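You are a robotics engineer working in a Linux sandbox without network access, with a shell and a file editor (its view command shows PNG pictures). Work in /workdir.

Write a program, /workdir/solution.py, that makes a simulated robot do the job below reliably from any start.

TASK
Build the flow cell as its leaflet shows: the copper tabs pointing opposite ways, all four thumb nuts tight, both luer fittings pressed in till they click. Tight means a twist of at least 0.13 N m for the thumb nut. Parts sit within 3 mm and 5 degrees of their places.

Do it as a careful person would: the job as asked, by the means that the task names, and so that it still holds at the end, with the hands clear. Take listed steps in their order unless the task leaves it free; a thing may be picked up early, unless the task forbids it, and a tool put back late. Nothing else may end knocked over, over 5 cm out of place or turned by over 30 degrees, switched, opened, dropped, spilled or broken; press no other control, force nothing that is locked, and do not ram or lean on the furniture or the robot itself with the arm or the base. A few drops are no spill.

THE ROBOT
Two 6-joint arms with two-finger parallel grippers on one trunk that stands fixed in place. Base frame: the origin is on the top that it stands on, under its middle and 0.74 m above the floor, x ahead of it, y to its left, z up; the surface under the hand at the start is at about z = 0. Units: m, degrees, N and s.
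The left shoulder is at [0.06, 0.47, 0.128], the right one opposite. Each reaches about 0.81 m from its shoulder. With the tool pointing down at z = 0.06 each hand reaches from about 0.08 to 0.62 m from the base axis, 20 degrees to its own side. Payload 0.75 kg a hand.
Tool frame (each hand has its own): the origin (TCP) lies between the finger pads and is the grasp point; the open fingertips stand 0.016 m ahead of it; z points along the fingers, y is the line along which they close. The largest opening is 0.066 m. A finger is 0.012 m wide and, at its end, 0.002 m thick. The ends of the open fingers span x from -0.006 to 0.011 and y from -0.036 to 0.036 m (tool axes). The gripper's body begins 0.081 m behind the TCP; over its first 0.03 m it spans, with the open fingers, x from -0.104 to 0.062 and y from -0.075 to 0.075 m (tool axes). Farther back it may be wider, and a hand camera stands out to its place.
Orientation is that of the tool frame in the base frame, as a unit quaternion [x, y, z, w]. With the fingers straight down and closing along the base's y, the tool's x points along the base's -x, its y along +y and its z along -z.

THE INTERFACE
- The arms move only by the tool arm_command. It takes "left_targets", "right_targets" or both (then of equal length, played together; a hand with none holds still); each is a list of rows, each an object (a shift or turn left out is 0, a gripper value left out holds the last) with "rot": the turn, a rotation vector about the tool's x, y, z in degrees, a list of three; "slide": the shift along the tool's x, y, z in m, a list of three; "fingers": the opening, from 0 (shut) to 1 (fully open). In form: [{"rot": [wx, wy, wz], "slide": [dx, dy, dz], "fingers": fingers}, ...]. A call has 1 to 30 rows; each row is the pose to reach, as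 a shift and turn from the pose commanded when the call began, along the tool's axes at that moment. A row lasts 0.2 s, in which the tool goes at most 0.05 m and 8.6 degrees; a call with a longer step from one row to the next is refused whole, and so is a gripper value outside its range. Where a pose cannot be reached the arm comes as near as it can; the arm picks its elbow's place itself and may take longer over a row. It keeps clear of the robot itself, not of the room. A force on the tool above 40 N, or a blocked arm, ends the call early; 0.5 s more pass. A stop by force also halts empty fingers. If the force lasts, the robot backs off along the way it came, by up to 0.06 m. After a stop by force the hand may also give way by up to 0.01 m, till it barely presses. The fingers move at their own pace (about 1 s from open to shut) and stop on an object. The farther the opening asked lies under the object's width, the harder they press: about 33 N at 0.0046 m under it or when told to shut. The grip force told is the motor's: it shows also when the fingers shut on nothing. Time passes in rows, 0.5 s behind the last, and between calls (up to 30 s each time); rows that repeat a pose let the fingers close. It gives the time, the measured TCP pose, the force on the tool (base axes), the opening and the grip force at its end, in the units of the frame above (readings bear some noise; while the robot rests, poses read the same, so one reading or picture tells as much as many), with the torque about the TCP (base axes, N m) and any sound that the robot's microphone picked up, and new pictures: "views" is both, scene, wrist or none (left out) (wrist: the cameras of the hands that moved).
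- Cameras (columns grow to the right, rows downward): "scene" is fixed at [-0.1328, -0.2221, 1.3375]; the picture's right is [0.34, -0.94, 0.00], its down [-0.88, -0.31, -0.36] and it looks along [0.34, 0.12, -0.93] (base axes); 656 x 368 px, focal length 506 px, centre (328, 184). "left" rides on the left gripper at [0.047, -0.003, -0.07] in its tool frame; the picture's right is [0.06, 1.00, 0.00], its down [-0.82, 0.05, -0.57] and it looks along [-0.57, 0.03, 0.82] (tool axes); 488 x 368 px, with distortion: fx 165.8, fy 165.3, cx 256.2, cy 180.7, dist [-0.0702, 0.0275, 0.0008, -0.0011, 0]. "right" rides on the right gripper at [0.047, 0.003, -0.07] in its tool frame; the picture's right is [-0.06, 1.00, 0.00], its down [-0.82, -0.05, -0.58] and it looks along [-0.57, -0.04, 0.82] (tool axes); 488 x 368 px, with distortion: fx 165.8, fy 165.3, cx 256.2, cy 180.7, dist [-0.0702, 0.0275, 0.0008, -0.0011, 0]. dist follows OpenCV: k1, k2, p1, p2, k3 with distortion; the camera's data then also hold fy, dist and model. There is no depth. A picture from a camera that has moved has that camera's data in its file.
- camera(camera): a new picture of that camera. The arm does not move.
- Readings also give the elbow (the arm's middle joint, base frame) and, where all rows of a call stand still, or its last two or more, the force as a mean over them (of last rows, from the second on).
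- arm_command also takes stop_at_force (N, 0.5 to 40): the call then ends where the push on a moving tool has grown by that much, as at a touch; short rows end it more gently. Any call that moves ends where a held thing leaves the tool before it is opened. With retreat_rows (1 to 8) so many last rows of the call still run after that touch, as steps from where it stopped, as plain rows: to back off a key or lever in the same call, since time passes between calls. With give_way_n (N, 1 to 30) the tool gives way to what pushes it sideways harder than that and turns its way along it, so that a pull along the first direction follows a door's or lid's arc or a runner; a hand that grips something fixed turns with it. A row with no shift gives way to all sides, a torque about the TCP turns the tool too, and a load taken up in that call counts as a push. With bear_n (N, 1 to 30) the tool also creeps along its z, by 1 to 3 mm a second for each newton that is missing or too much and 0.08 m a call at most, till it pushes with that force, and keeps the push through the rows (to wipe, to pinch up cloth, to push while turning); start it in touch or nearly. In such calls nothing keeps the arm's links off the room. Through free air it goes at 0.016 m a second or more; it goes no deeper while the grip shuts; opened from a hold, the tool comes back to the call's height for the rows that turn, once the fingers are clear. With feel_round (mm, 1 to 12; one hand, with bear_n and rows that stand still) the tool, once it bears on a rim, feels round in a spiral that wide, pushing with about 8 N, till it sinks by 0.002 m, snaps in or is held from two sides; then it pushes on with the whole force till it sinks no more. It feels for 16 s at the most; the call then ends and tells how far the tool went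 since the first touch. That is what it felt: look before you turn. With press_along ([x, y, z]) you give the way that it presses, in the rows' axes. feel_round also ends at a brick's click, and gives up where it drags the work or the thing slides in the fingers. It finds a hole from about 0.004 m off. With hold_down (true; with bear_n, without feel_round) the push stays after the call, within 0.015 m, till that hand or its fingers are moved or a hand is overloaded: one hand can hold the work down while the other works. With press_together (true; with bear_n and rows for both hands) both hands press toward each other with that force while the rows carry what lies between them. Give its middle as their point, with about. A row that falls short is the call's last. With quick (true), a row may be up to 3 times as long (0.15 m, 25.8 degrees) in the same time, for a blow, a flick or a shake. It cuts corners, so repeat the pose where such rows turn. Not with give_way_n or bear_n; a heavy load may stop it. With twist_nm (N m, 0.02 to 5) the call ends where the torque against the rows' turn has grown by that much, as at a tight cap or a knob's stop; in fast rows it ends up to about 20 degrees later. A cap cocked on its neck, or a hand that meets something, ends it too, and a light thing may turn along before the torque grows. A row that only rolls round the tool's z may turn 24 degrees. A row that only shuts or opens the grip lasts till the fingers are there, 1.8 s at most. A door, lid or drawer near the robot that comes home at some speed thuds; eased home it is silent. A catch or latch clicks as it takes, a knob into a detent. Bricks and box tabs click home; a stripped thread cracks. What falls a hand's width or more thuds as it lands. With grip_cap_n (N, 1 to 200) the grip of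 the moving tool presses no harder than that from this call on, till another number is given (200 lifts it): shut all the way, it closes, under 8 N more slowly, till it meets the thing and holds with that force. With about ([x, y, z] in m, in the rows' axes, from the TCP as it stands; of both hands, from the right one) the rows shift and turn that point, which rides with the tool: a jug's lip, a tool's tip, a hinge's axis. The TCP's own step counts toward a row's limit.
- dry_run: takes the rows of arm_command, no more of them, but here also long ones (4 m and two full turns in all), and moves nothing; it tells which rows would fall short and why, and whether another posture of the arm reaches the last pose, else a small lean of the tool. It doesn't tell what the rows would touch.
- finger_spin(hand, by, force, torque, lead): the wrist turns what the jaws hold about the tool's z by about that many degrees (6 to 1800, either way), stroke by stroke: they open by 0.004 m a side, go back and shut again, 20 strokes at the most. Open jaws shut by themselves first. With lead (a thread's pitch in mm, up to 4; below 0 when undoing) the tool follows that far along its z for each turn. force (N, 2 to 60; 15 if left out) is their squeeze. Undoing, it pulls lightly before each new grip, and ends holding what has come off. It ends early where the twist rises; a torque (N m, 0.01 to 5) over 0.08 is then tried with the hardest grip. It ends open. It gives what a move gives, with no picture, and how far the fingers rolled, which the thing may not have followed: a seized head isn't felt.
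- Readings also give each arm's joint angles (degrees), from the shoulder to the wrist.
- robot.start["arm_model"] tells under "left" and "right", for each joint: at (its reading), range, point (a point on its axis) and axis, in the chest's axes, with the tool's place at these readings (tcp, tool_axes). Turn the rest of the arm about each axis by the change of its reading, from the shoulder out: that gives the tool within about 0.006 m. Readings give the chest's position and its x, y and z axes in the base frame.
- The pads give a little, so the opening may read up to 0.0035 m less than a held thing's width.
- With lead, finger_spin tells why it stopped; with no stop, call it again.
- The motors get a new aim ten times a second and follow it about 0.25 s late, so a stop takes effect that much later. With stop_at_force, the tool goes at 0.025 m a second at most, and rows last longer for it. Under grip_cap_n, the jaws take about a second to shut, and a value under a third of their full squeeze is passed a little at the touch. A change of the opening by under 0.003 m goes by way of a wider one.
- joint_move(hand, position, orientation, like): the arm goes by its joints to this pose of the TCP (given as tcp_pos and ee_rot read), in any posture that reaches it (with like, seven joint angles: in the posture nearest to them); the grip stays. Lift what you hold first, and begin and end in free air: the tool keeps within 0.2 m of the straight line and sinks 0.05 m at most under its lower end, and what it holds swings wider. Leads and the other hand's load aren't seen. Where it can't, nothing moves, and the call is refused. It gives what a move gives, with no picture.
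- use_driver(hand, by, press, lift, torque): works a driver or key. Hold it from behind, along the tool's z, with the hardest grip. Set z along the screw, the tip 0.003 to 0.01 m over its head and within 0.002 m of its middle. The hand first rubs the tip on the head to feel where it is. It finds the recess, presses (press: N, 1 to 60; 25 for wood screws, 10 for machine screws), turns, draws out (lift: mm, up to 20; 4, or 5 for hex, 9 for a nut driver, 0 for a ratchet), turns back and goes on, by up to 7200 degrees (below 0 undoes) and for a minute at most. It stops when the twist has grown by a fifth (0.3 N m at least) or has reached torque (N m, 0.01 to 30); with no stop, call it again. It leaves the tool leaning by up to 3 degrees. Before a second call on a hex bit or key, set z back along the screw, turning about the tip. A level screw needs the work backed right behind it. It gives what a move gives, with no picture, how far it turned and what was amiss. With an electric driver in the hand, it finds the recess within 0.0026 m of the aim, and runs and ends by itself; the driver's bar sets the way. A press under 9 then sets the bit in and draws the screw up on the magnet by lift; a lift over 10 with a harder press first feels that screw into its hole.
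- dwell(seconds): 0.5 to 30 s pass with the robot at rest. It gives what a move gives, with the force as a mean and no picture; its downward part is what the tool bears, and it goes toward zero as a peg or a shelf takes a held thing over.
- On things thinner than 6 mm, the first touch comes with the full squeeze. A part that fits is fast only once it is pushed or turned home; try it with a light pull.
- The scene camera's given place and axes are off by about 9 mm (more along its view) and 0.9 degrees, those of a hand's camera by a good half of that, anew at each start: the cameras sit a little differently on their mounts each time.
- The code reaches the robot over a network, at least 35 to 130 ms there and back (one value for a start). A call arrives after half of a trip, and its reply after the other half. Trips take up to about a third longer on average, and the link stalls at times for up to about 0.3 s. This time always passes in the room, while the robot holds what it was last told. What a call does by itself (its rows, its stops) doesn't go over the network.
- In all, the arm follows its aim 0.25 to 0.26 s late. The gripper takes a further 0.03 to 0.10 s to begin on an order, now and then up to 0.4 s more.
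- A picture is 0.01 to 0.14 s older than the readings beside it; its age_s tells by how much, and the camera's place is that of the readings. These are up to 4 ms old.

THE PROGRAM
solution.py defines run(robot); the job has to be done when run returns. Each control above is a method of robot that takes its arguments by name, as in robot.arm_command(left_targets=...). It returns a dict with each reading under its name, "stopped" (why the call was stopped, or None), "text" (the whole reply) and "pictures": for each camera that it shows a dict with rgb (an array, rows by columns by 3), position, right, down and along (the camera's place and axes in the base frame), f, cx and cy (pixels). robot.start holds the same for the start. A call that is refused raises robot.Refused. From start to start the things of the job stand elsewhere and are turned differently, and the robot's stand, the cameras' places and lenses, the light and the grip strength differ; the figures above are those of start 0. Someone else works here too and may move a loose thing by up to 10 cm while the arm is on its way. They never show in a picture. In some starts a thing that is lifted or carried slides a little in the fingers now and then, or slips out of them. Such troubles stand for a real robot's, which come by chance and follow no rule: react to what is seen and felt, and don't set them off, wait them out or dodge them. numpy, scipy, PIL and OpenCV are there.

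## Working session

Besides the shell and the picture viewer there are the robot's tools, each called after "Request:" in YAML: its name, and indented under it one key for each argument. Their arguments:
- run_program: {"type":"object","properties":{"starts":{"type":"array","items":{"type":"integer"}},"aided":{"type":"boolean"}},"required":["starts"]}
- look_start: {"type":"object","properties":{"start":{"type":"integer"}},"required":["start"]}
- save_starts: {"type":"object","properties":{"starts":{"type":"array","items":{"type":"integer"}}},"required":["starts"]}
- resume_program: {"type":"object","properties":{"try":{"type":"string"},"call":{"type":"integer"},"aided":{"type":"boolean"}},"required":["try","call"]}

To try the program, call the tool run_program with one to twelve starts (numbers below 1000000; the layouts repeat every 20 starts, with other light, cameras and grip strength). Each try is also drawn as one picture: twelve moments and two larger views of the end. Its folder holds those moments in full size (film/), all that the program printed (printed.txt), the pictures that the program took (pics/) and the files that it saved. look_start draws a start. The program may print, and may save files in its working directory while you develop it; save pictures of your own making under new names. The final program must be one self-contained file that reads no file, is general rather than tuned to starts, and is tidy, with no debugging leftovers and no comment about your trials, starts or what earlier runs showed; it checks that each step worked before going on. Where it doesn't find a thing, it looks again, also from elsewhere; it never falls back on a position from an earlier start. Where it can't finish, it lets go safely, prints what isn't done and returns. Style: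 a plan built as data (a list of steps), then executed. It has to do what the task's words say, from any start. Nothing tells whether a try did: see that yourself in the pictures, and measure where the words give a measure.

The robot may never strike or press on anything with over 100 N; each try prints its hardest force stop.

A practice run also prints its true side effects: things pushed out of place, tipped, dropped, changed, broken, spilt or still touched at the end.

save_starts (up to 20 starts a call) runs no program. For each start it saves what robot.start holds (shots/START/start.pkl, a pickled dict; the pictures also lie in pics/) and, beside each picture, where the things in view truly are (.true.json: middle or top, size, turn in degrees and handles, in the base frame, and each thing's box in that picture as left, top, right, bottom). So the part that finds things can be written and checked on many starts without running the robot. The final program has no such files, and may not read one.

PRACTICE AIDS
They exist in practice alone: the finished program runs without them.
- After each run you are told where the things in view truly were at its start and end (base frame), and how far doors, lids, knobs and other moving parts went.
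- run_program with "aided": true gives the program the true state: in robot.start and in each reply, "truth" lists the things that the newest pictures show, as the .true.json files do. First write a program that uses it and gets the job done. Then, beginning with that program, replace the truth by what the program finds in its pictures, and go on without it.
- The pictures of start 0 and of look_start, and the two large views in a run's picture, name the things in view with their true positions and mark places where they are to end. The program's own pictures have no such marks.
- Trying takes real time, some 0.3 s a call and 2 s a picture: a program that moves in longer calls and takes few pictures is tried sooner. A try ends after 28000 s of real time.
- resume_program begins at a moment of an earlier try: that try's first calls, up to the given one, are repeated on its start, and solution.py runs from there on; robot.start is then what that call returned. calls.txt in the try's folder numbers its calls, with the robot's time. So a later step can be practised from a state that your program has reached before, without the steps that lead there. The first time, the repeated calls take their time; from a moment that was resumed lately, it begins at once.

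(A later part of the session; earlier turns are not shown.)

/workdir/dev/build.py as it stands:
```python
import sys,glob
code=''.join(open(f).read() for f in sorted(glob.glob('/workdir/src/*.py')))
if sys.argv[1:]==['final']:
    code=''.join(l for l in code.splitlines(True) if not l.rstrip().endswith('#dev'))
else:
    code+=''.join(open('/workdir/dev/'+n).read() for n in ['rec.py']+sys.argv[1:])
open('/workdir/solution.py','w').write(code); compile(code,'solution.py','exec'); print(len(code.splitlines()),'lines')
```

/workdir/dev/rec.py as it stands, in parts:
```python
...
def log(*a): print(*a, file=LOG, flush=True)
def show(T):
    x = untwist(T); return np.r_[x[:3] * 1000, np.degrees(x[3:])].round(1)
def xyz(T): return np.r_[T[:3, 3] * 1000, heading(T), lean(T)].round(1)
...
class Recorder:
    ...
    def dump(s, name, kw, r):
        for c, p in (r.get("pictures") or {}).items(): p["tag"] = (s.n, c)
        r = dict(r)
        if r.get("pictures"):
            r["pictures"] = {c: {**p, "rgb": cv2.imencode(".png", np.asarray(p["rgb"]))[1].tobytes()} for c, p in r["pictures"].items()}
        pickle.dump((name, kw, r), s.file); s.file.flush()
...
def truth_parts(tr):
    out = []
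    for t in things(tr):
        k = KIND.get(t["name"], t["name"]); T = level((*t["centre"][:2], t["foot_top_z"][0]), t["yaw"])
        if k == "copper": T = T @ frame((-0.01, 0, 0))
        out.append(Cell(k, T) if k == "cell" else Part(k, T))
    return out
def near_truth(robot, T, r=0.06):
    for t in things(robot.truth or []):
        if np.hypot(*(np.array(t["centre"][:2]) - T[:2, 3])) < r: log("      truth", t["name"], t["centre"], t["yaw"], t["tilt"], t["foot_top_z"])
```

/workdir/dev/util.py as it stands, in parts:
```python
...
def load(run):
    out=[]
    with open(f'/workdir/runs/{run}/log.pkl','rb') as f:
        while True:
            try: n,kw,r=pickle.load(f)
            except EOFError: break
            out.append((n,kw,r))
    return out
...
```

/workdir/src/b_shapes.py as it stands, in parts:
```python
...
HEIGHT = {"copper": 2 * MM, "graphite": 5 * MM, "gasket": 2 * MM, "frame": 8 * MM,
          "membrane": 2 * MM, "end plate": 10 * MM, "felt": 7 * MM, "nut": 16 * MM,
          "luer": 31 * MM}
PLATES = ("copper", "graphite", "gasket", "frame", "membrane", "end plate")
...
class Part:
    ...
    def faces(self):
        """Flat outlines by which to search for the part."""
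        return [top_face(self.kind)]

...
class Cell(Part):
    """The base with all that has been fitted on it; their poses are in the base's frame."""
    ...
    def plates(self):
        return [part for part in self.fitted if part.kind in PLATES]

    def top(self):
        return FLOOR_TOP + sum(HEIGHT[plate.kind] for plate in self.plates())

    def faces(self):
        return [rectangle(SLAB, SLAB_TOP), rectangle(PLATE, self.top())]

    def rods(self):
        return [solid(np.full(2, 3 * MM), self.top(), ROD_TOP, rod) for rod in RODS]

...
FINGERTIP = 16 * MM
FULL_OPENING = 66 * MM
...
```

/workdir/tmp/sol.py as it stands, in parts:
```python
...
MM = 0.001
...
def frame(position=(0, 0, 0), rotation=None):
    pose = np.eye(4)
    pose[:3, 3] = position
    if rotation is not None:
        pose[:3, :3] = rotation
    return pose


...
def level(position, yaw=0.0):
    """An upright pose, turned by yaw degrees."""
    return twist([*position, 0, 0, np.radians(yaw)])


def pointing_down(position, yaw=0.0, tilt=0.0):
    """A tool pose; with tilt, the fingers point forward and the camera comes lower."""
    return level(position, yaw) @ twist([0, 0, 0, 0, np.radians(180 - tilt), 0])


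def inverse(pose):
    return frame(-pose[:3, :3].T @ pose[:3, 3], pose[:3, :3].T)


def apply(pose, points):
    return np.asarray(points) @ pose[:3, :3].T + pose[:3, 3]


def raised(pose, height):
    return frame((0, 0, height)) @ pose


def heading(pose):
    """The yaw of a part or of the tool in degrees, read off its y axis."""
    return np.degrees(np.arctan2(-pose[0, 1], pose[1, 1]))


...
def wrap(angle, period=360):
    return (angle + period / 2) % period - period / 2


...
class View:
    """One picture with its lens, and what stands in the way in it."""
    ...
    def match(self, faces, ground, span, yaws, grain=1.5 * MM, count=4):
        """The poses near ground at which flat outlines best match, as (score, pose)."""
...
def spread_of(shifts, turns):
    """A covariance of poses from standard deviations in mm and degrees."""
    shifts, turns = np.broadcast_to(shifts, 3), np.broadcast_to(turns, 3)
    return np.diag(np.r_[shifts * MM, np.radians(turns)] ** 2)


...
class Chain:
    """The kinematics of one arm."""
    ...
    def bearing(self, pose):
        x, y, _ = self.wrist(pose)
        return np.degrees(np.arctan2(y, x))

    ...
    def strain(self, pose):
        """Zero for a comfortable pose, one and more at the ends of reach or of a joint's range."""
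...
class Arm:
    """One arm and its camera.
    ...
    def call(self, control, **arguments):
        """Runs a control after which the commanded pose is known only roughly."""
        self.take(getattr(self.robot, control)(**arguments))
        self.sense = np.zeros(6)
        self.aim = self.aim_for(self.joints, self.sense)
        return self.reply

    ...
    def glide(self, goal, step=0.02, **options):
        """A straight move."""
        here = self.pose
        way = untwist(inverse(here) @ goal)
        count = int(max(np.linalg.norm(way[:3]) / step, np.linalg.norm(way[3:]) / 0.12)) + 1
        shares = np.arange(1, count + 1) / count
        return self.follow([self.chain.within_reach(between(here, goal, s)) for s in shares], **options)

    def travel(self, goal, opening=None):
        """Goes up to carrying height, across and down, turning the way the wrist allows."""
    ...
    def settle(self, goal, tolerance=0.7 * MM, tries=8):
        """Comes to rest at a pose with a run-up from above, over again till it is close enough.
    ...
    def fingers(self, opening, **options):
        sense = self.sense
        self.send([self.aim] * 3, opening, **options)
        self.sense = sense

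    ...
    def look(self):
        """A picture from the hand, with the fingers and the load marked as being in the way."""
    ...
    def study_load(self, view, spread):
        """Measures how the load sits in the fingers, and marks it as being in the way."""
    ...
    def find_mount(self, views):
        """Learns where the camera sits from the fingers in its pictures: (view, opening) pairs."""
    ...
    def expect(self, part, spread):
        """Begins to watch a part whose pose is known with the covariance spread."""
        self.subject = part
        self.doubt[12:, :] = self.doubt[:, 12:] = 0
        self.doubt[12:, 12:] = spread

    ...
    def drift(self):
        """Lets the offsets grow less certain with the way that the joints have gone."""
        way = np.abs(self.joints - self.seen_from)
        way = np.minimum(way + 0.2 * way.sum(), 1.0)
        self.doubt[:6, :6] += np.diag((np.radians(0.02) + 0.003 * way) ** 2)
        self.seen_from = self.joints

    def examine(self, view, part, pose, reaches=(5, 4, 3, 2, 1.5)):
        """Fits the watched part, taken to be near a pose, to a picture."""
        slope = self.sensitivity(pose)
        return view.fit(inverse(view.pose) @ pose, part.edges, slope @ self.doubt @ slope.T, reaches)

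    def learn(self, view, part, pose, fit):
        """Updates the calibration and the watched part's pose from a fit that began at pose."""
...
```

View /workdir/tmp/a.png

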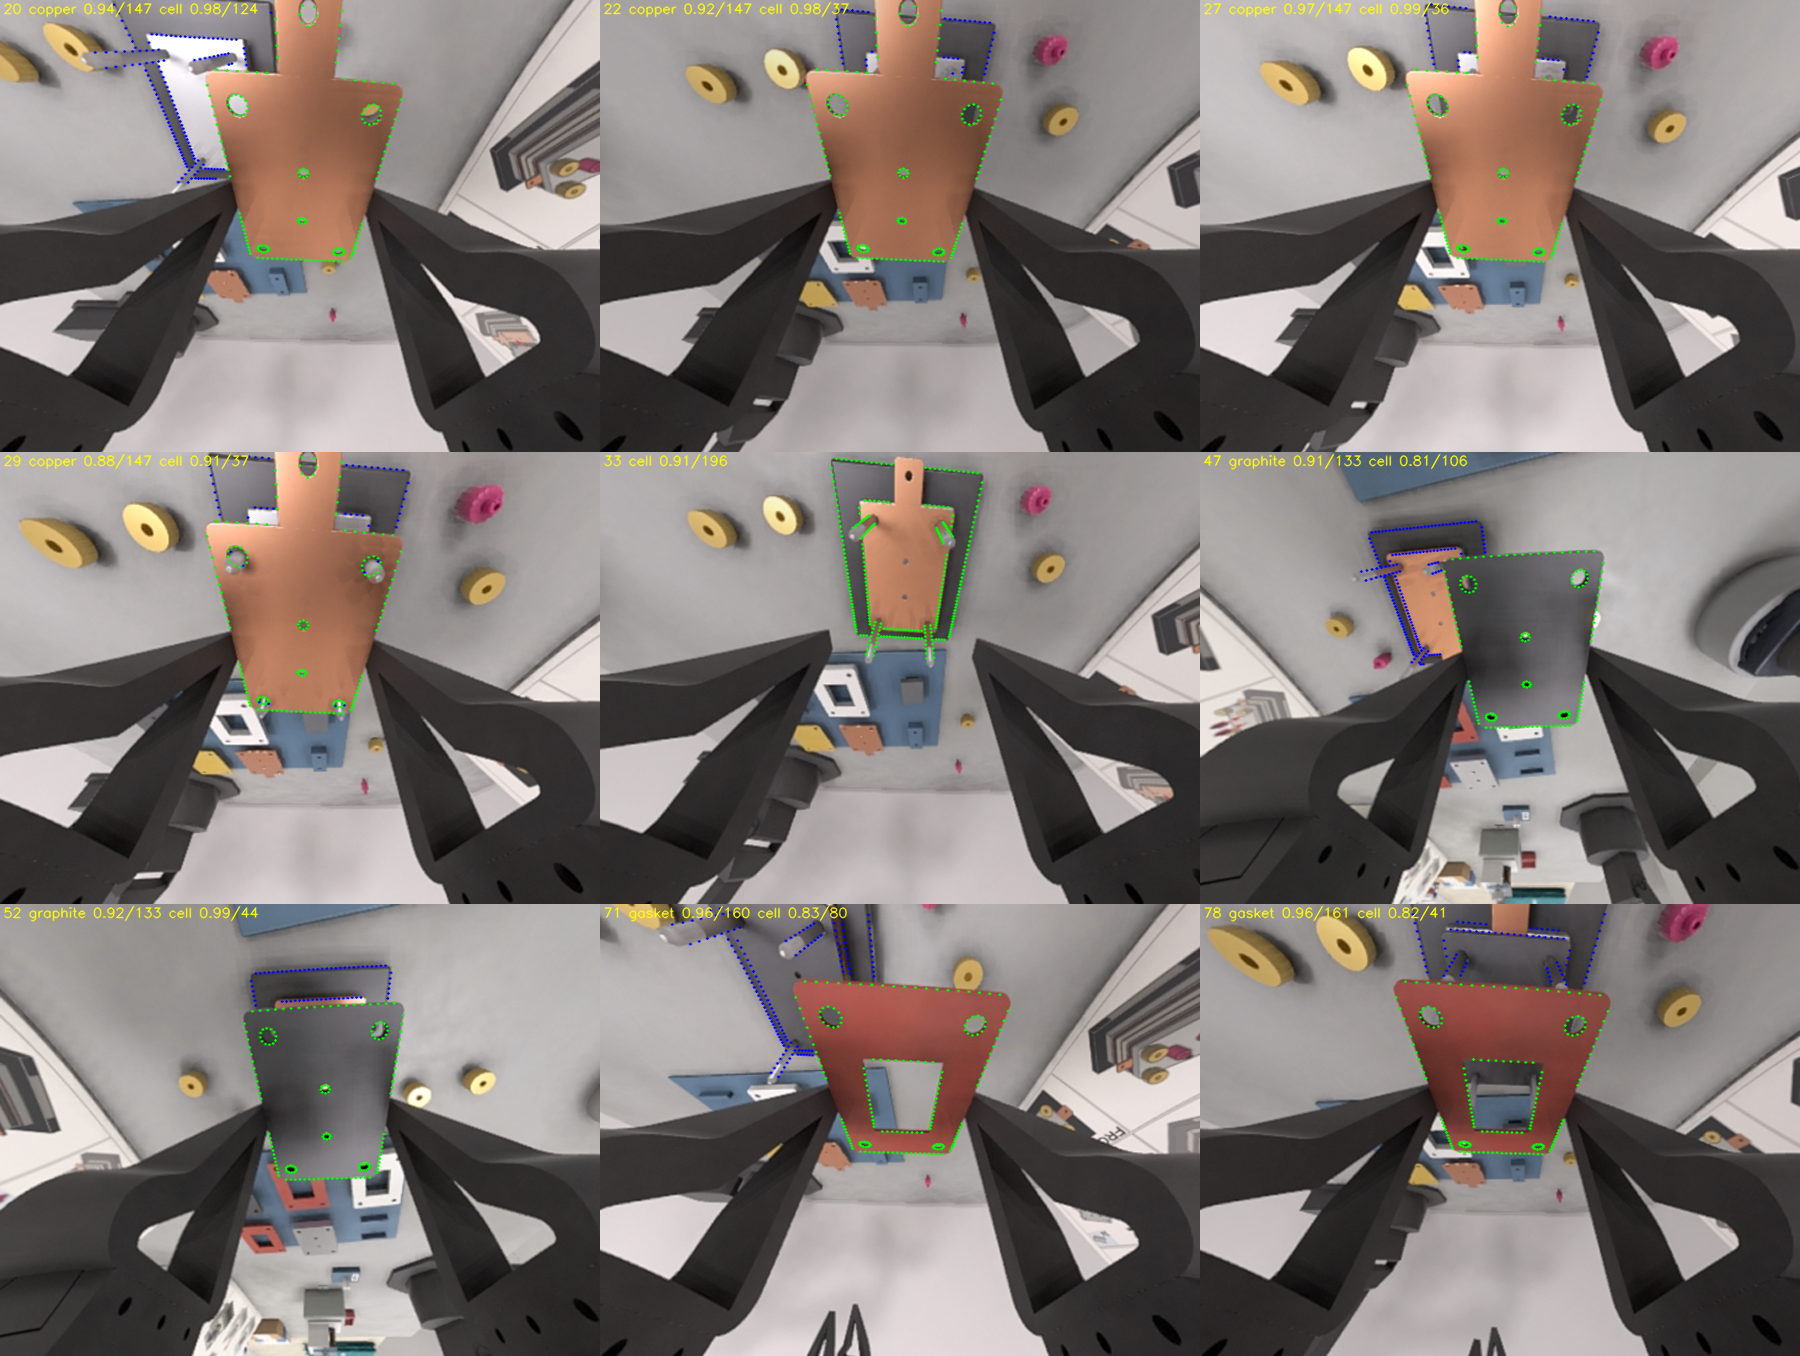

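```bash
cd /workdir && sed -i 's/^SLAB = .*/SLAB = np.array([62, 46]) * MM/; s/^SLAB_TOP, FLOOR_TOP, ROD_TOP = .*/SLAB_TOP, FLOOR_TOP, ROD_TOP = 12 * MM, 24 * MM, 82 * MM/; s/"luer": 31 \* MM/"luer": 30 * MM/; s/^LUER_RADIUS, LUER_STEM, LUER_SHOULDER = .*/LUER_RADIUS, LUER_STEM, LUER_SHOULDER = 6.3 * MM, 8 * MM, 23 * MM/' src/b_shapes.py && cat > dev/e2lib.py <<'E'

PAD = 3.5 * MM
BITE = {"felt": 3.5 * MM, "nut": 9 * MM, "luer": 17 * MM}
def grip_for(kind, turn, tilt):
    tips = HEIGHT[kind] - BITE.get(kind, 6.5 * MM)
    return pointing_down((0, 0, tips + 3 * MM), turn, tilt) @ frame((-PAD, 0, 3 * MM - FINGERTIP))

def park(arm):
    s = 1 if arm.side == "left" else -1
    arm.travel(pointing_down((0.3, 0.42 * s, 0.25), -20 * s))

def watch(arm, part, spread=None, span=0, yaws=(0,), covers=()):
    view = arm.look(); arm.drift()
    if arm.load: arm.study_load(view, spread_of(1.5, 2))
    view.covers += [(inverse(view.pose) @ p, h) for p, h in covers]
    if spread is not None: arm.expect(part, spread)
    grain = 0.8 * MM if part.kind in ("nut", "luer") else 1.5 * MM
    poses = [p for _, p in view.match(part.faces(), part.pose, span, yaws, grain, count=3)] if span else [part.pose]
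    fit, pose = max(((arm.examine(view, part, p), p) for p in poses), key=lambda e: e[0].support)
    if fit.support > 0.5: arm.learn(view, part, pose, fit)
    else: log("   NOT SEEN", part.kind, fit.support, fit.shown)
    log("   ", part.kind, xyz(part.pose))
    return fit.support > 0.5

def choose(arms, cell, part, seats, turns=(0, 180), tilts=(0, 10, 20, 30, 35)):
    best = None
    for arm in arms:
        for turn in turns:
            for seat in seats:
                for tilt in tilts:
                    grip = grip_for(part.kind, turn, tilt)
                    poses = [part.pose @ grip, raised(part.pose, 0.08) @ grip, cell.pose @ seat @ grip, cell.pose @ raised(seat, 0.1 - seat[2, 3]) @ grip]
                    cost = max(arm.chain.strain(p) for p in poses) + tilt / 80 + sum(abs(wrap(heading(p) - arm.chain.bearing(p))) for p in poses) / 2000
                    if best is None or cost < best[0]: best = cost, arm, turn, tilt, grip, seat
    cost, arm, turn, tilt, grip, seat = best
    log("STEP", part.kind, arm.side, round(cost, 2), turn, heading(seat), tilt, "call", arm.robot.n)
    for other in arms:
        if other is not arm and abs(other.pose[1, 3]) < 0.4: park(other)
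    return arm, grip, seat, tilt

def pick(arm, part, grip, opening=FULL_OPENING):
    arm.travel(raised(part.pose, 0.09) @ grip, FULL_OPENING)
    watch(arm, part, spread_of((10, 10, 0.7), (0.4, 0.4, 5)), 0.04, (0,) if part.kind in ("nut", "luer") else range(-15, 16, 3))
    arm.glide(raised(part.pose, 0.04) @ grip, opening=opening)
    watch(arm, part)
    arm.settle(raised(part.pose, BITE.get(part.kind, 6.5 * MM) + 0.007) @ grip, 1 * MM)
    watch(arm, part)
    arm.glide(part.pose @ grip, 0.005)
    log("   at grip", show(inverse(part.pose @ grip) @ arm.pose))
    arm.fingers(0)
    log("   width", arm.opening, arm.reply[arm.side + "_grip_force"])
    arm.load, arm.hold = part, inverse(arm.pose) @ part.pose
    arm.glide(raised(arm.pose, 0.04), 0.01)
    view = arm.look(); arm.study_load(view, spread_of(2, 3)); log("   hold", show(grip @ arm.hold))

def align(robot, arm, target, seat, covers=()):
    for _ in range(3):
        arm.settle(target.pose @ seat @ inverse(arm.hold), 0.6 * MM)
        watch(arm, target, covers=covers)
        miss = show(inverse(target.pose @ seat) @ arm.pose @ arm.hold); log("   miss", miss)
        if np.hypot(*miss[:2]) < 0.8 and abs(miss[5]) < 0.8: break

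def stack(robot, arms, cell, part):
    flips = [f for f in (0, 180) if not (part.kind == "copper" and cell.plates() and abs(wrap(heading(cell.plates()[0].pose) - f)) < 90)]
    arm, grip, seat, tilt = choose(arms, cell, part, [level((0, 0, cell.top()), f) for f in flips])
    pick(arm, part, grip)
    over = lambda z: cell.pose @ raised(seat, z - seat[2, 3]) @ inverse(arm.hold)
    arm.travel(over(0.12) @ frame((0, 0.075, 0)))
    watch(arm, cell, spread_of((10, 10, 0.7), (0.4, 0.4, 5)), 0.04, range(-15, 16, 3))
    arm.glide(over(0.105))
    watch(arm, cell)
    align(robot, arm, cell, raised(seat, 0.086 - seat[2, 3]))
    tips = apply(inverse(arm.hold), (PAD, 0, FINGERTIP))[2] - 5 * MM * np.sin(np.radians(tilt))
    arm.glide(over(cell.top() + max(-tips, 0) + 1 * MM), 0.005)
    log("   force", arm.reply[arm.side + "_wrist_force"], "at", show(inverse(cell.pose @ seat) @ arm.pose @ arm.hold))
    arm.fingers(FULL_OPENING); arm.load = None
    cell.fitted.append(Part(part.kind, seat))
    arm.glide(raised(arm.pose, 0.125 - arm.pose[2, 3]), 0.012)
    watch(arm, cell, spread_of((3, 3, 0.7), (0.4, 0.4, 3))); near_truth(robot, cell.pose)

def inlay(robot, arms, cell, part):
    holder = cell.plates()[-1]
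    arm, grip, seat, tilt = choose(arms, cell, part, [holder.pose, holder.pose @ level((0, 0, 0), 180)])
    pick(arm, part, grip, 0.045)
    arm.travel(cell.pose @ raised(seat, 0.11 - seat[2, 3]) @ inverse(arm.hold))
    watch(arm, cell, spread_of((10, 10, 0.7), (0.4, 0.4, 5)), 0.04, range(-15, 16, 3))
    target = Part("frame", cell.pose @ seat)
    covers = [(cell.pose @ p, h) for p, h in cell.rods()]
    arm.glide(raised(target.pose, 0.03) @ inverse(arm.hold))
    watch(arm, target, spread_of((1, 1, 0.5), (0.3, 0.3, 1)), covers=covers)
    align(robot, arm, target, level((0, 0, 0.011)), covers)
    arm.glide(raised(target.pose, 0.001) @ inverse(arm.hold), 0.003, free=False)
    log("   force", arm.reply[arm.side + "_wrist_force"], "at", show(inverse(target.pose) @ arm.pose @ arm.hold))
    watch(arm, target, covers=covers); near_truth(robot, cell.pose)
    log("   at", show(inverse(target.pose) @ arm.pose @ arm.hold))
    if (inverse(target.pose) @ arm.pose @ arm.hold)[2, 3] > 0.0065:
        arm.call("arm_command", **{arm.side + "_targets": [{}] * 3}, bear_n=5, feel_round=3, press_along=(-arm.pose[2, :3]).tolist())
        watch(arm, target, covers=covers); near_truth(robot, cell.pose)
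        log("   at", show(inverse(target.pose) @ arm.pose @ arm.hold))
    arm.fingers(0.04); arm.load = None
    cell.fitted.append(Part(part.kind, seat))
    arm.glide(raised(arm.pose, 0.125 - arm.pose[2, 3]), 0.012)
    watch(arm, cell, spread_of((3, 3, 0.7), (0.4, 0.4, 3))); near_truth(robot, cell.pose)

def begin(robot):
    arms = [Arm(robot, s) for s in ("left", "right")]
    for arm in arms:
        views = [(View(robot.start["pictures"][arm.side]), arm.opening)]
        park(arm); arm.fingers(0.03)
        views.append((View(robot.camera(camera=arm.side)["pictures"][arm.side]), arm.opening))
        log("mount", arm.find_mount(views), show(arm.mount))
    return arms

def save(robot, arms, cell, parts):
    plain = lambda p: (p.kind, p.pose)
    state = dict(arms=[{k: v for k, v in a.__dict__.items() if k not in ("robot", "chain", "subject", "reply", "load")} | {"chain": a.chain.__dict__, "load": a.load and plain(a.load)} for a in arms],
                 cell=(cell.pose, [plain(p) for p in cell.fitted]), parts=[plain(p) for p in parts])
    pickle.dump(state, open(f"state{robot.n}.pkl", "wb")); log("SAVED", robot.n)
def restore(robot, path):
    state = pickle.load(open(path, "rb")); arms = []
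    for d in state["arms"]:
        a = Arm.__new__(Arm); a.__dict__.update(d); a.robot = robot; a.chain = Chain.__new__(Chain); a.chain.__dict__.update(d["chain"]); a.load = d["load"] and Part(*d["load"]); arms.append(a)
    return arms, Cell("cell", state["cell"][0], [Part(*p) for p in state["cell"][1]]), [Part(*p) for p in state["parts"]]
E
cat > dev/e2.py <<'E'

def run(robot):
    robot = Recorder(robot)
    arms = begin(robot)
    robot.camera(camera="scene")
    parts = truth_parts(robot.truth); cell = [p for p in parts if p.kind == "cell"][0]
    for kind in ("copper", "graphite", "gasket", "frame", "membrane", "frame", "felt", "gasket", "graphite", "copper", "end plate"):
        part = [p for p in parts if p.kind == kind][0]; parts.remove(part)
        (inlay if kind == "felt" else stack)(robot, arms, cell, part)
        save(robot, arms, cell, parts)
E
python3 dev/build.py e2lib.py e2.py
```

```text
966 lines
```

Request:
run_program:
  starts: [0]
  aided: true

```text
start 0: the program ran to its end; ended at 545 s after 380 calls; force stops 6, the hardest at 48 N; side effects: none; picture: runs/009_start0/film.png
truly, at the start (base frame, m): cell base middle [0.305, -0.03, 0.041], turned -90.0 degrees; copper collector middle [0.229, 0.242, 0.016], turned 97.0 degrees; graphite electrode middle [0.14, -0.186, 0.018], turned -84.0 degrees; gasket middle [0.335, 0.119, 0.016], turned -83.0 degrees; flow frame middle [0.245, 0.108, 0.019], turned -83.0 degrees; membrane plate middle [0.153, -0.31, 0.016], turned -84.0 degrees; flow frame middle [0.23, -0.177, 0.019], turned -84.0 degrees; gasket middle [0.409, 0.254, 0.016], turned -83.0 degrees; graphite electrode middle [0.424, 0.13, 0.018], turned -83.0 degrees; copper collector middle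 [0.244, -0.311, 0.016], turned -84.0 degrees; end plate middle [0.32, 0.243, 0.02], turned -83.0 degrees; carbon felt block middle [0.319, -0.167, 0.019], turned -84.0 degrees; thumb nut middle [0.418, -0.017, 0.008], turned -139.0 degrees; thumb nut middle [0.168, -0.009, 0.008], turned -121.0 degrees; thumb nut middle [0.409, -0.242, 0.008], turned 90.0 degrees; thumb nut middle [0.221, 0.003, 0.008], turned 112.0 degrees
truly, at the end (base frame, m): cell base middle [0.274, -0.027, 0.041], turned -88.0 degrees; copper collector middle [0.273, -0.018, 0.025], turned 92.0 degrees; graphite electrode middle [0.273, -0.028, 0.029], turned -88.0 degrees; gasket middle [0.301, -0.018, 0.043], turned -88.0 degrees; flow frame middle [0.319, -0.019, 0.027], turned -88.0 degrees; membrane plate middle [0.406, -0.006, 0.007], turned -87.0 degrees; flow frame middle [0.444, -0.03, 0.004], turned -89.0 degrees; gasket middle [0.335, -0.018, 0.028], turned -89.0 degrees; graphite electrode middle [0.341, -0.011, 0.028], turned -90.0 degrees; copper collector middle [0.412, 0.0, 0.01], turned -99.0 degrees; end plate middle [0.401, 0.004, 0.014], turned -100.0 degrees; carbon felt block middle [0.354, -0.022, 0.004], turned -98.0 degrees; thumb nut middle [0.449, -0.032, 0.01], turned -134.0 degrees; thumb nut middle [0.168, -0.009, 0.008], turned -121.0 degrees; thumb nut middle [0.409, -0.242, 0.008], turned 90.0 degrees; thumb nut middle [0.216, 0.003, 0.008], turned 107.0 degrees
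```

```bash
cd /workdir; R=$(ls -d runs/* | tail -1); echo $R; grep -E "STEP|miss|force|SAVED|NOT|hold|width" $R/trace.txt; sed -n '/STEP felt/,/SAVED/p' $R/trace.txt; tail -14 $R/trace.txt
```

```text
runs/009_start0
STEP copper left 0.33 180 180.0 10 call 7
   width 0.0574 32.7
   hold [ 0.4 -0.   0.1 -0.  -0.  -0.1]
   miss [-1.1 -0.3  1.5 -0.1 -0.2  0.2]
   miss [ 0.5  0.7 -2.6 -0.2  3.2 -0.3]
   miss [ 0.5 -0.3 -0.8 -0.2  0.2  0.2]
   force [0.5, -0.2, 1.7] at [-1.  -0.   6.9 -0.3  0.5 -0.4]
SAVED 42
STEP graphite right 0.05 180 -0.0 0 call 42
   width 0.0569 33.2
   hold [-0.3  0.   0.2  0.2  0.3 -0.1]
   miss [-0.3 -0.  -0.6 -0.  -0.1  0.1]
   force [0.0, 1.2, 1.8] at [ 0.8 -0.1  4.1  0.1  0.1  0. ]
SAVED 67
STEP gasket left 0.32 0 -0.0 20 call 67
   width 0.0567 32.8
   hold [-0.3  0.   1.3  4.5 -0.2  0.1]
   miss [-0.2  0.5 -0.3  0.3  0.   0.1]
   # 90 arm_command stopped in row 11 (left hand): the force on the tool passed its limit at 43 N (the readings are from after the stop); the commanded pose is now the measured one stops so far: 1, the hardest at 43 N|stopped in row 11 (left hand): the force on the tool passed its limit at 43 N (the readings are from after the stop); the commanded pose is now the measured one
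   force [-1.2, 2.7, 0.4] at [ 4.5  1.7 49.2  0.9 -2.8  0.2]
   NOT SEEN cell 0.2541158247652506 135.55
SAVED 93
STEP frame left 0.22 0 -0.0 10 call 93
   width 0.0573 32.8
   hold [-0.4 -0.  -0.2  0.3 -0.3  0. ]
   NOT SEEN cell 0.29452264221130625 83.16250000000001
   NOT SEEN cell 0.4912642964947104 38.71250000000001
   NOT SEEN cell 0.4079294422106989 31.412499999999998
   miss [-0.1 -0.1 -0.8 -0.1 -0.  -0.1]
   # 113 arm_command stopped in row 11 (left hand): the force on the tool passed its limit at 48 N (the readings are from after the stop); the commanded pose is now the measured one stops so far: 2, the hardest at 48 N|stopped in row 11 (left hand): the force on the tool passed its limit at 48 N (the readings are from after the stop); the commanded pose is now the measured one
   force [-2.4, 3.9, 0.2] at [ 2.4  0.6 49.8  1.  -2.6 -0.2]
   NOT SEEN cell 0.18296521712695804 148.3125
SAVED 116
STEP membrane right 0.15 180 -0.0 0 call 116
   width 0.0567 33.2
   hold [-0.6  0.   0.7 -0.6  0.3  0.1]
   miss [-3.  -3.3 10.1  0.2  0.5  0.4]
   # 142 arm_command stopped in row 6 (right hand): the force on the tool passed its limit at 41 N (the readings are from after the stop); the commanded pose is now the measured one stops so far: 3, the hardest at 48 N|stopped in row 6 (right hand): the force on the tool passed its limit at 41 N (the readings are from after the stop); the commanded pose is now the measured one
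   miss [-3.  -3.3 10.2  0.3  0.6  0.2]
   miss [-3.9 -3.9 10.   0.3  0.5  0.5]
   # 153 arm_command stopped in row 4 (right hand): the force on the tool passed its limit at 46 N (the readings are from after the stop); the commanded pose is now the measured one stops so far: 4, the hardest at 48 N|stopped in row 4 (right hand): the force on the tool passed its limit at 46 N (the readings are from after the stop); the commanded pose is now the measured one
   force [-2.8, -5.8, -0.7] at [-3.2 -4.7 55.8  0.5  1.1  0.7]
   NOT SEEN cell 0.4481427694371777 163.95
SAVED 156
STEP frame right 0.07 180 -0.0 0 call 156
   width 0.0571 32.8
   hold [-1.1  0.1  0.3 -0.1  0.1 -0.2]
   NOT SEEN cell 0.15486554987728596 40.0
   NOT SEEN cell 0.07413478668823835 42.7125
   miss [-1.2  1.3  6.7  0.   0.1 -0. ]
   NOT SEEN cell 0.018084545392878425 44.712500000000006
   miss [-1.   0.5  6.9  0.3  0.1 -0.1]
   # 191 arm_command stopped in row 6 (right hand): the force on the tool passed its limit at 42 N (the readings are from after the stop); the commanded pose is now the measured one stops so far: 5, the hardest at 48 N|stopped in row 6 (right hand): the force on the tool passed its limit at 42 N (the readings are from after the stop); the commanded pose is now the measured one
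   NOT SEEN cell 0.04382453625392971 47.2125
   miss [-1.   0.5  7.5  0.5  0.1 -0.1]
   # 193 arm_command stopped in row 11 (right hand): the force on the tool passed its limit at 44 N (the readings are from after the stop); the commanded pose is now the measured one stops so far: 6, the hardest at 48 N|stopped in row 11 (right hand): the force on the tool passed its limit at 44 N (the readings are from after the stop); the commanded pose is now the measured one
   force [-5.5, -8.0, -3.1] at [-1.1  0.3 52.   1.8  3.1  0.3]
   NOT SEEN cell 0.1297803625495867 165.95
SAVED 196
STEP felt right 0.21 180 -0.0 10 call 196
   width 0.0254 32.9
   hold [-0.2  0.3 -0.3  1.1  0.1  0.3]
   NOT SEEN cell 0.4686489629816467 102.86250000000001
   NOT SEEN frame 0.27429614486372844 62.849999999999994
   NOT SEEN frame 0.1979404184568853 74.8
   miss [ 0.8 -1.1 -3.4 -0.1 -0.5  0. ]
   NOT SEEN frame 0.238681784415633 72.20000000000002
   miss [-2.4 -4.6 -0.9 -0.5  0.1  0.7]
   NOT SEEN frame 0.30511022986728903 76.75
   miss [-1.6 -4.  -1.1 -0.2  0.2  0.4]
   force [8.7, 4.4, 7.5] at [-2.  -1.3  4.8  0.   0.9  0.3]
   NOT SEEN frame 0.3179181030089842 74.80000000000001
   NOT SEEN cell 0.418989717328016 151.70000000000002
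SAVED 248
STEP gasket left 0.34 0 -0.0 20 call 248
   width 0.0568 32.9
   hold [ 0.9 -0.2  1.8 -1.2 -0.2 -0.1]
   NOT SEEN cell 0.37701246202282857 53.8
   NOT SEEN cell 0.14267900391335944 41.500000000000014
   NOT SEEN cell 0.1858294370704645 31.7
   miss [-0.2 -0.1  0.3 -0.  -0.1  0. ]
   force [1.2, -0.9, 5.4] at [ 1.4  0.1 12.   0.2 -0.2 -0.3]
   NOT SEEN cell 0.33309317785325226 116.25
SAVED 275
STEP graphite left 0.33 0 -0.0 20 call 275
   width 0.0568 33.1
   hold [-0.8 -0.1  0.8 -0.1 -0.1 -0.2]
   NOT SEEN cell 0.4219532812254355 28.699999999999996
   NOT SEEN cell 0.22169854728627064 35.10000000000001
   NOT SEEN cell 0.12920978291524826 28.699999999999996
   miss [ 0.7 -1.1  0.1 -0.2  0.  -0.1]
   NOT SEEN cell 0.08912110358008928 22.7
   miss [0.3 0.6 1.4 0.2 0.  0.1]
   force [1.2, -1.4, 3.7] at [ 0.7  0.3  5.4  0.5 -0.  -0.2]
   NOT SEEN cell 0.20451782331587845 87.00000000000003
SAVED 312
STEP copper right 0.22 180 -0.0 10 call 312
   width 0.0573 32.3
   hold [ 1.   0.1 -0.1  0.1 -0.2  0. ]
   NOT SEEN cell 0.22233741602842483 20.799999999999997
   NOT SEEN cell 0.1950739849181403 41.999999999999986
   miss [ 0.5  0.6  2.5 -0.2  0.2 -0.3]
   force [2.0, 2.3, 1.1] at [-0.1 -2.1  6.2  0.  -0.1  0.2]
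   NOT SEEN cell 0.21190432985332397 145.8
SAVED 345
STEP end plate left 0.32 0 -0.0 20 call 345
   width 0.0575 32.7
   hold [-0.7 -0.1 -0.1  0.1  0.   0. ]
   NOT SEEN cell 0.42610233628505007 35.300000000000004
   NOT SEEN cell 0.1978635824940823 26.999999999999996
   NOT SEEN cell 0.2730009896553935 19.100000000000005
   miss [-0.8  0.2 -0.9 -0.2 -0.  -0. ]
   NOT SEEN cell 0.24306303996217343 19.349999999999998
   miss [ 0.   0.4  0.8 -0.1 -0.2  0.1]
   force [1.2, -1.5, -1.1] at [ 0.9  0.2  2.4  0.1 -0.2 -0.1]
   NOT SEEN cell 0.13648287491052835 29.299999999999997
SAVED 380
STEP felt right 0.21 180 -0.0 10 call 196
   # 197 arm_command None stops so far: 6, the hardest at 48 N
   # 198 camera right
   learn felt 0.99 38 innov [-7.4 -0.1 -2.5 -0.3 -0.3 -0.9] offs [-0.1 -0.3 -0.   0.3 -1.1  0.9] sd [0.6 0.2 1.  0.5 0.5 0.6]
    felt [ 322.9 -164.4   14.8  -84.9    0. ]
   # 199 arm_command None stops so far: 6, the hardest at 48 N
   # 200 camera right
   learn felt 0.99 48 innov [-0.5  0.3 -0.1 -0.1  0.1  0.4] offs [-0.1 -0.3 -0.   0.3 -1.1  0.8] sd [0.3 0.1 0.5 0.5 0.4 0.4]
    felt [ 323.2 -163.5   14.8  -84.5    0.1]
   # 201 arm_command None stops so far: 6, the hardest at 48 N
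   settle 0 [-12.7  -2.5  -3.3] 1.4
   # 202 arm_command None stops so far: 6, the hardest at 48 N
   settle 1 [-4.2 -0.6 -3.5] 0.2
   # 203 arm_command None stops so far: 6, the hardest at 48 N
   settle 2 [-1.7  0.4 -2.4] 0.2
   # 204 arm_command None stops so far: 6, the hardest at 48 N
   settle 3 [-1.5 -0.9 -1.9] 0.0
   # 205 arm_command None stops so far: 6, the hardest at 48 N
   settle 4 [-2.1 -0.  -0.5] 0.2
   # 206 arm_command None stops so far: 6, the hardest at 48 N
   settle 5 [-1.5  0.2 -1.6] 0.2
   # 207 arm_command None stops so far: 6, the hardest at 48 N
   settle 6 [-0.4  0.2 -0.2] -0.0
   # 208 camera right
   learn felt 0.87 48 innov [-0.1  0.   0.9  0.1 -0.1  0. ] offs [-0.1 -0.1 -0.2  0.3 -1.1  0.7] sd [0.3 0.1 0.4 0.5 0.3 0.3]
    felt [ 323.7 -163.1   14.9  -84.5    0.1]
   # 209 arm_command None stops so far: 6, the hardest at 48 N
   at grip [-0.1  1.3 -0.6  0.1  0.  -0.1]
   # 210 arm_command None stops so far: 6, the hardest at 48 N
   width 0.0254 32.9
   # 211 arm_command None stops so far: 6, the hardest at 48 N
   # 212 camera right
   load 0.77 32 [-0.1 -1.9 -0.2  1.1  0.3  0.6]
   hold [-0.2  0.3 -0.3  1.1  0.1  0.3]
   # 213 arm_command None stops so far: 6, the hardest at 48 N
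   # 214 camera right
   load 0.76 32 [ 0.2 -0.1 -0.3 -1.3  0.8 -0.5]
   NOT SEEN cell 0.4686489629816467 102.86250000000001
    cell [342.1  -6.6  -0.1 -89.4   0.4]
   # 215 arm_command None stops so far: 6, the hardest at 48 N
   # 216 camera right
   load 0.75 32 [ 0.5 -0.1  0.7 -0.4 -1.  -0.4]
   NOT SEEN frame 0.27429614486372844 62.849999999999994
    frame [342.4  -6.7  42.9 -89.4   0.4]
   # 217 arm_command None stops so far: 6, the hardest at 48 N
   settle 0 [23.5 -8.  11.3] -1.6
   # 218 arm_command None stops so far: 6, the hardest at 48 N
   settle 1 [24.  -9.4  9. ] -1.8
   # 219 arm_command None stops so far: 6, the hardest at 48 N
   settle 2 [ 24.1 -10.2   8.2] -2.1
   # 220 arm_command None stops so far: 6, the hardest at 48 N
   settle 3 [ 22.6 -11.2   7.5] -2.2
   # 221 arm_command None stops so far: 6, the hardest at 48 N
   settle 4 [20.2 -9.3  5.3] -1.8
   # 222 arm_command None stops so far: 6, the hardest at 48 N
   settle 5 [ 1.5 -2.9 -1.8] -0.2
   # 223 arm_command None stops so far: 6, the hardest at 48 N
   settle 6 [-0.9 -1.4 -2.5] -0.2
   # 224 arm_command None stops so far: 6, the hardest at 48 N
   settle 7 [-1.1 -1.1 -2.8] -0.2
   # 225 camera right
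   load 0.79 32 [-0.5  0.1 -0.6  0.2  0.1  0.2]
   NOT SEEN frame 0.1979404184568853 74.8
    frame [342.4  -6.7  42.9 -89.4   0.4]
   miss [ 0.8 -1.1 -3.4 -0.1 -0.5  0. ]
   # 226 arm_command None stops so far: 6, the hardest at 48 N
   settle 0 [-1.8  0.9 -3.6] 0.5
   # 227 arm_command None stops so far: 6, the hardest at 48 N
   settle 1 [-2.9  0.3 -4. ] 0.1
   # 228 arm_command None stops so far: 6, the hardest at 48 N
   settle 2 [-4.   0.8 -2.1] 0.2
   # 229 arm_command None stops so far: 6, the hardest at 48 N
   settle 3 [-3.7  1.1 -2.3] 0.1
   # 230 arm_command None stops so far: 6, the hardest at 48 N
   settle 4 [-4.1  1.7 -1.8] 0.3
   # 231 arm_command None stops so far: 6, the hardest at 48 N
   settle 5 [-4.   2.  -1.8] 0.3
   # 232 arm_command None stops so far: 6, the hardest at 48 N
   settle 6 [-4.3  1.9 -0.9] 0.4
   # 233 arm_command None stops so far: 6, the hardest at 48 N
   settle 7 [-4.4  2.3 -0.8] 0.5
   # 234 camera right
   load 0.77 32 [-0.  -0.1 -0.1 -0.3  0.   0.2]
   NOT SEEN frame 0.238681784415633 72.20000000000002
    frame [342.4  -6.7  42.9 -89.4   0.4]
   miss [-2.4 -4.6 -0.9 -0.5  0.1  0.7]
   # 235 arm_command None stops so far: 6, the hardest at 48 N
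   settle 0 [-3.8  1.7 -1.3] 0.1
   # 236 arm_command None stops so far: 6, the hardest at 48 N
   settle 1 [-3.9  1.7 -1.4] 0.4
   # 237 arm_command None stops so far: 6, the hardest at 48 N
   settle 2 [-3.5  1.6 -2.2] 0.2
   # 238 arm_command None stops so far: 6, the hardest at 48 N
   settle 3 [-4.6  2.  -0.1] 0.7
   # 239 arm_command None stops so far: 6, the hardest at 48 N
   settle 4 [-4.6  2.6 -0.5] 0.4
   # 240 arm_command None stops so far: 6, the hardest at 48 N
   settle 5 [-4.5  1.9 -0.1] 0.6
   # 241 arm_command None stops so far: 6, the hardest at 48 N
   settle 6 [-4.   1.9 -1. ] 0.2
   # 242 arm_command None stops so far: 6, the hardest at 48 N
   settle 7 [-3.9  1.5 -1. ] 0.2
   # 243 camera right
   load 0.84 32 [-0.1 -0.  -0.1  0.1  0.1  0.1]
   NOT SEEN frame 0.30511022986728903 76.75
    frame [342.4  -6.7  42.9 -89.4   0.4]
   miss [-1.6 -4.  -1.1 -0.2  0.2  0.4]
   # 244 arm_command None stops so far: 6, the hardest at 48 N
   force [8.7, 4.4, 7.5] at [-2.  -1.3  4.8  0.   0.9  0.3]
   # 245 camera right
   load 0.84 32 [ 0.  -0.1  0.1 -0.2 -0.1  0.2]
   NOT SEEN frame 0.3179181030089842 74.80000000000001
    frame [342.4  -6.7  42.9 -89.4   0.4]
      truth gasket [0.298, -0.021, 0.078] -83.0 65 [0.044, 0.113]
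      truth flow frame [0.302, -0.017, 0.08] -83.0 65 [0.044, 0.116]
      truth membrane plate [0.307, -0.024, 0.082] -83.0 65 [0.048, 0.117]
      truth carbon felt block [0.337, -0.009, 0.052] -89.0 1 [0.048, 0.056]
   at [-2.  -1.4  4.8 -0.2  0.8  0.5]
   # 246 arm_command None stops so far: 6, the hardest at 48 N
   # 247 arm_command None stops so far: 6, the hardest at 48 N
   # 248 camera right
   NOT SEEN cell 0.418989717328016 151.70000000000002
    cell [342.1  -6.6  -0.1 -89.4   0.4]
      truth gasket [0.307, -0.018, 0.042] -88.0 70 [0.014, 0.069]
      truth flow frame [0.317, -0.018, 0.034] -88.0 68 [0.005, 0.062]
      truth membrane plate [0.375, -0.01, 0.013] -65.0 10 [0.007, 0.019]
      truth carbon felt block [0.342, -0.01, 0.004] -89.0 0 [0.0, 0.007]
SAVED 248
   # 377 arm_command None stops so far: 6, the hardest at 48 N
   force [1.2, -1.5, -1.1] at [ 0.9  0.2  2.4  0.1 -0.2 -0.1]
   # 378 arm_command None stops so far: 6, the hardest at 48 N
   # 379 arm_command None stops so far: 6, the hardest at 48 N
   # 380 camera left
   NOT SEEN cell 0.13648287491052835 29.299999999999997
    cell [377.4   5.4  -0.3 -75.4   0.4]
      truth membrane plate [0.406, -0.006, 0.007] -87.0 12 [0.0, 0.014]
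      truth gasket [0.335, -0.018, 0.028] -89.0 41 [0.006, 0.049]
      truth graphite electrode [0.341, -0.011, 0.028] -90.0 40 [0.006, 0.05]
      truth copper collector [0.412, 0.0, 0.01] -99.0 12 [0.001, 0.019]
      truth end plate [0.401, 0.004, 0.014] -100.0 12 [0.001, 0.026]
      truth carbon felt block [0.354, -0.022, 0.004] -98.0 0 [0.0, 0.007]
SAVED 380
```

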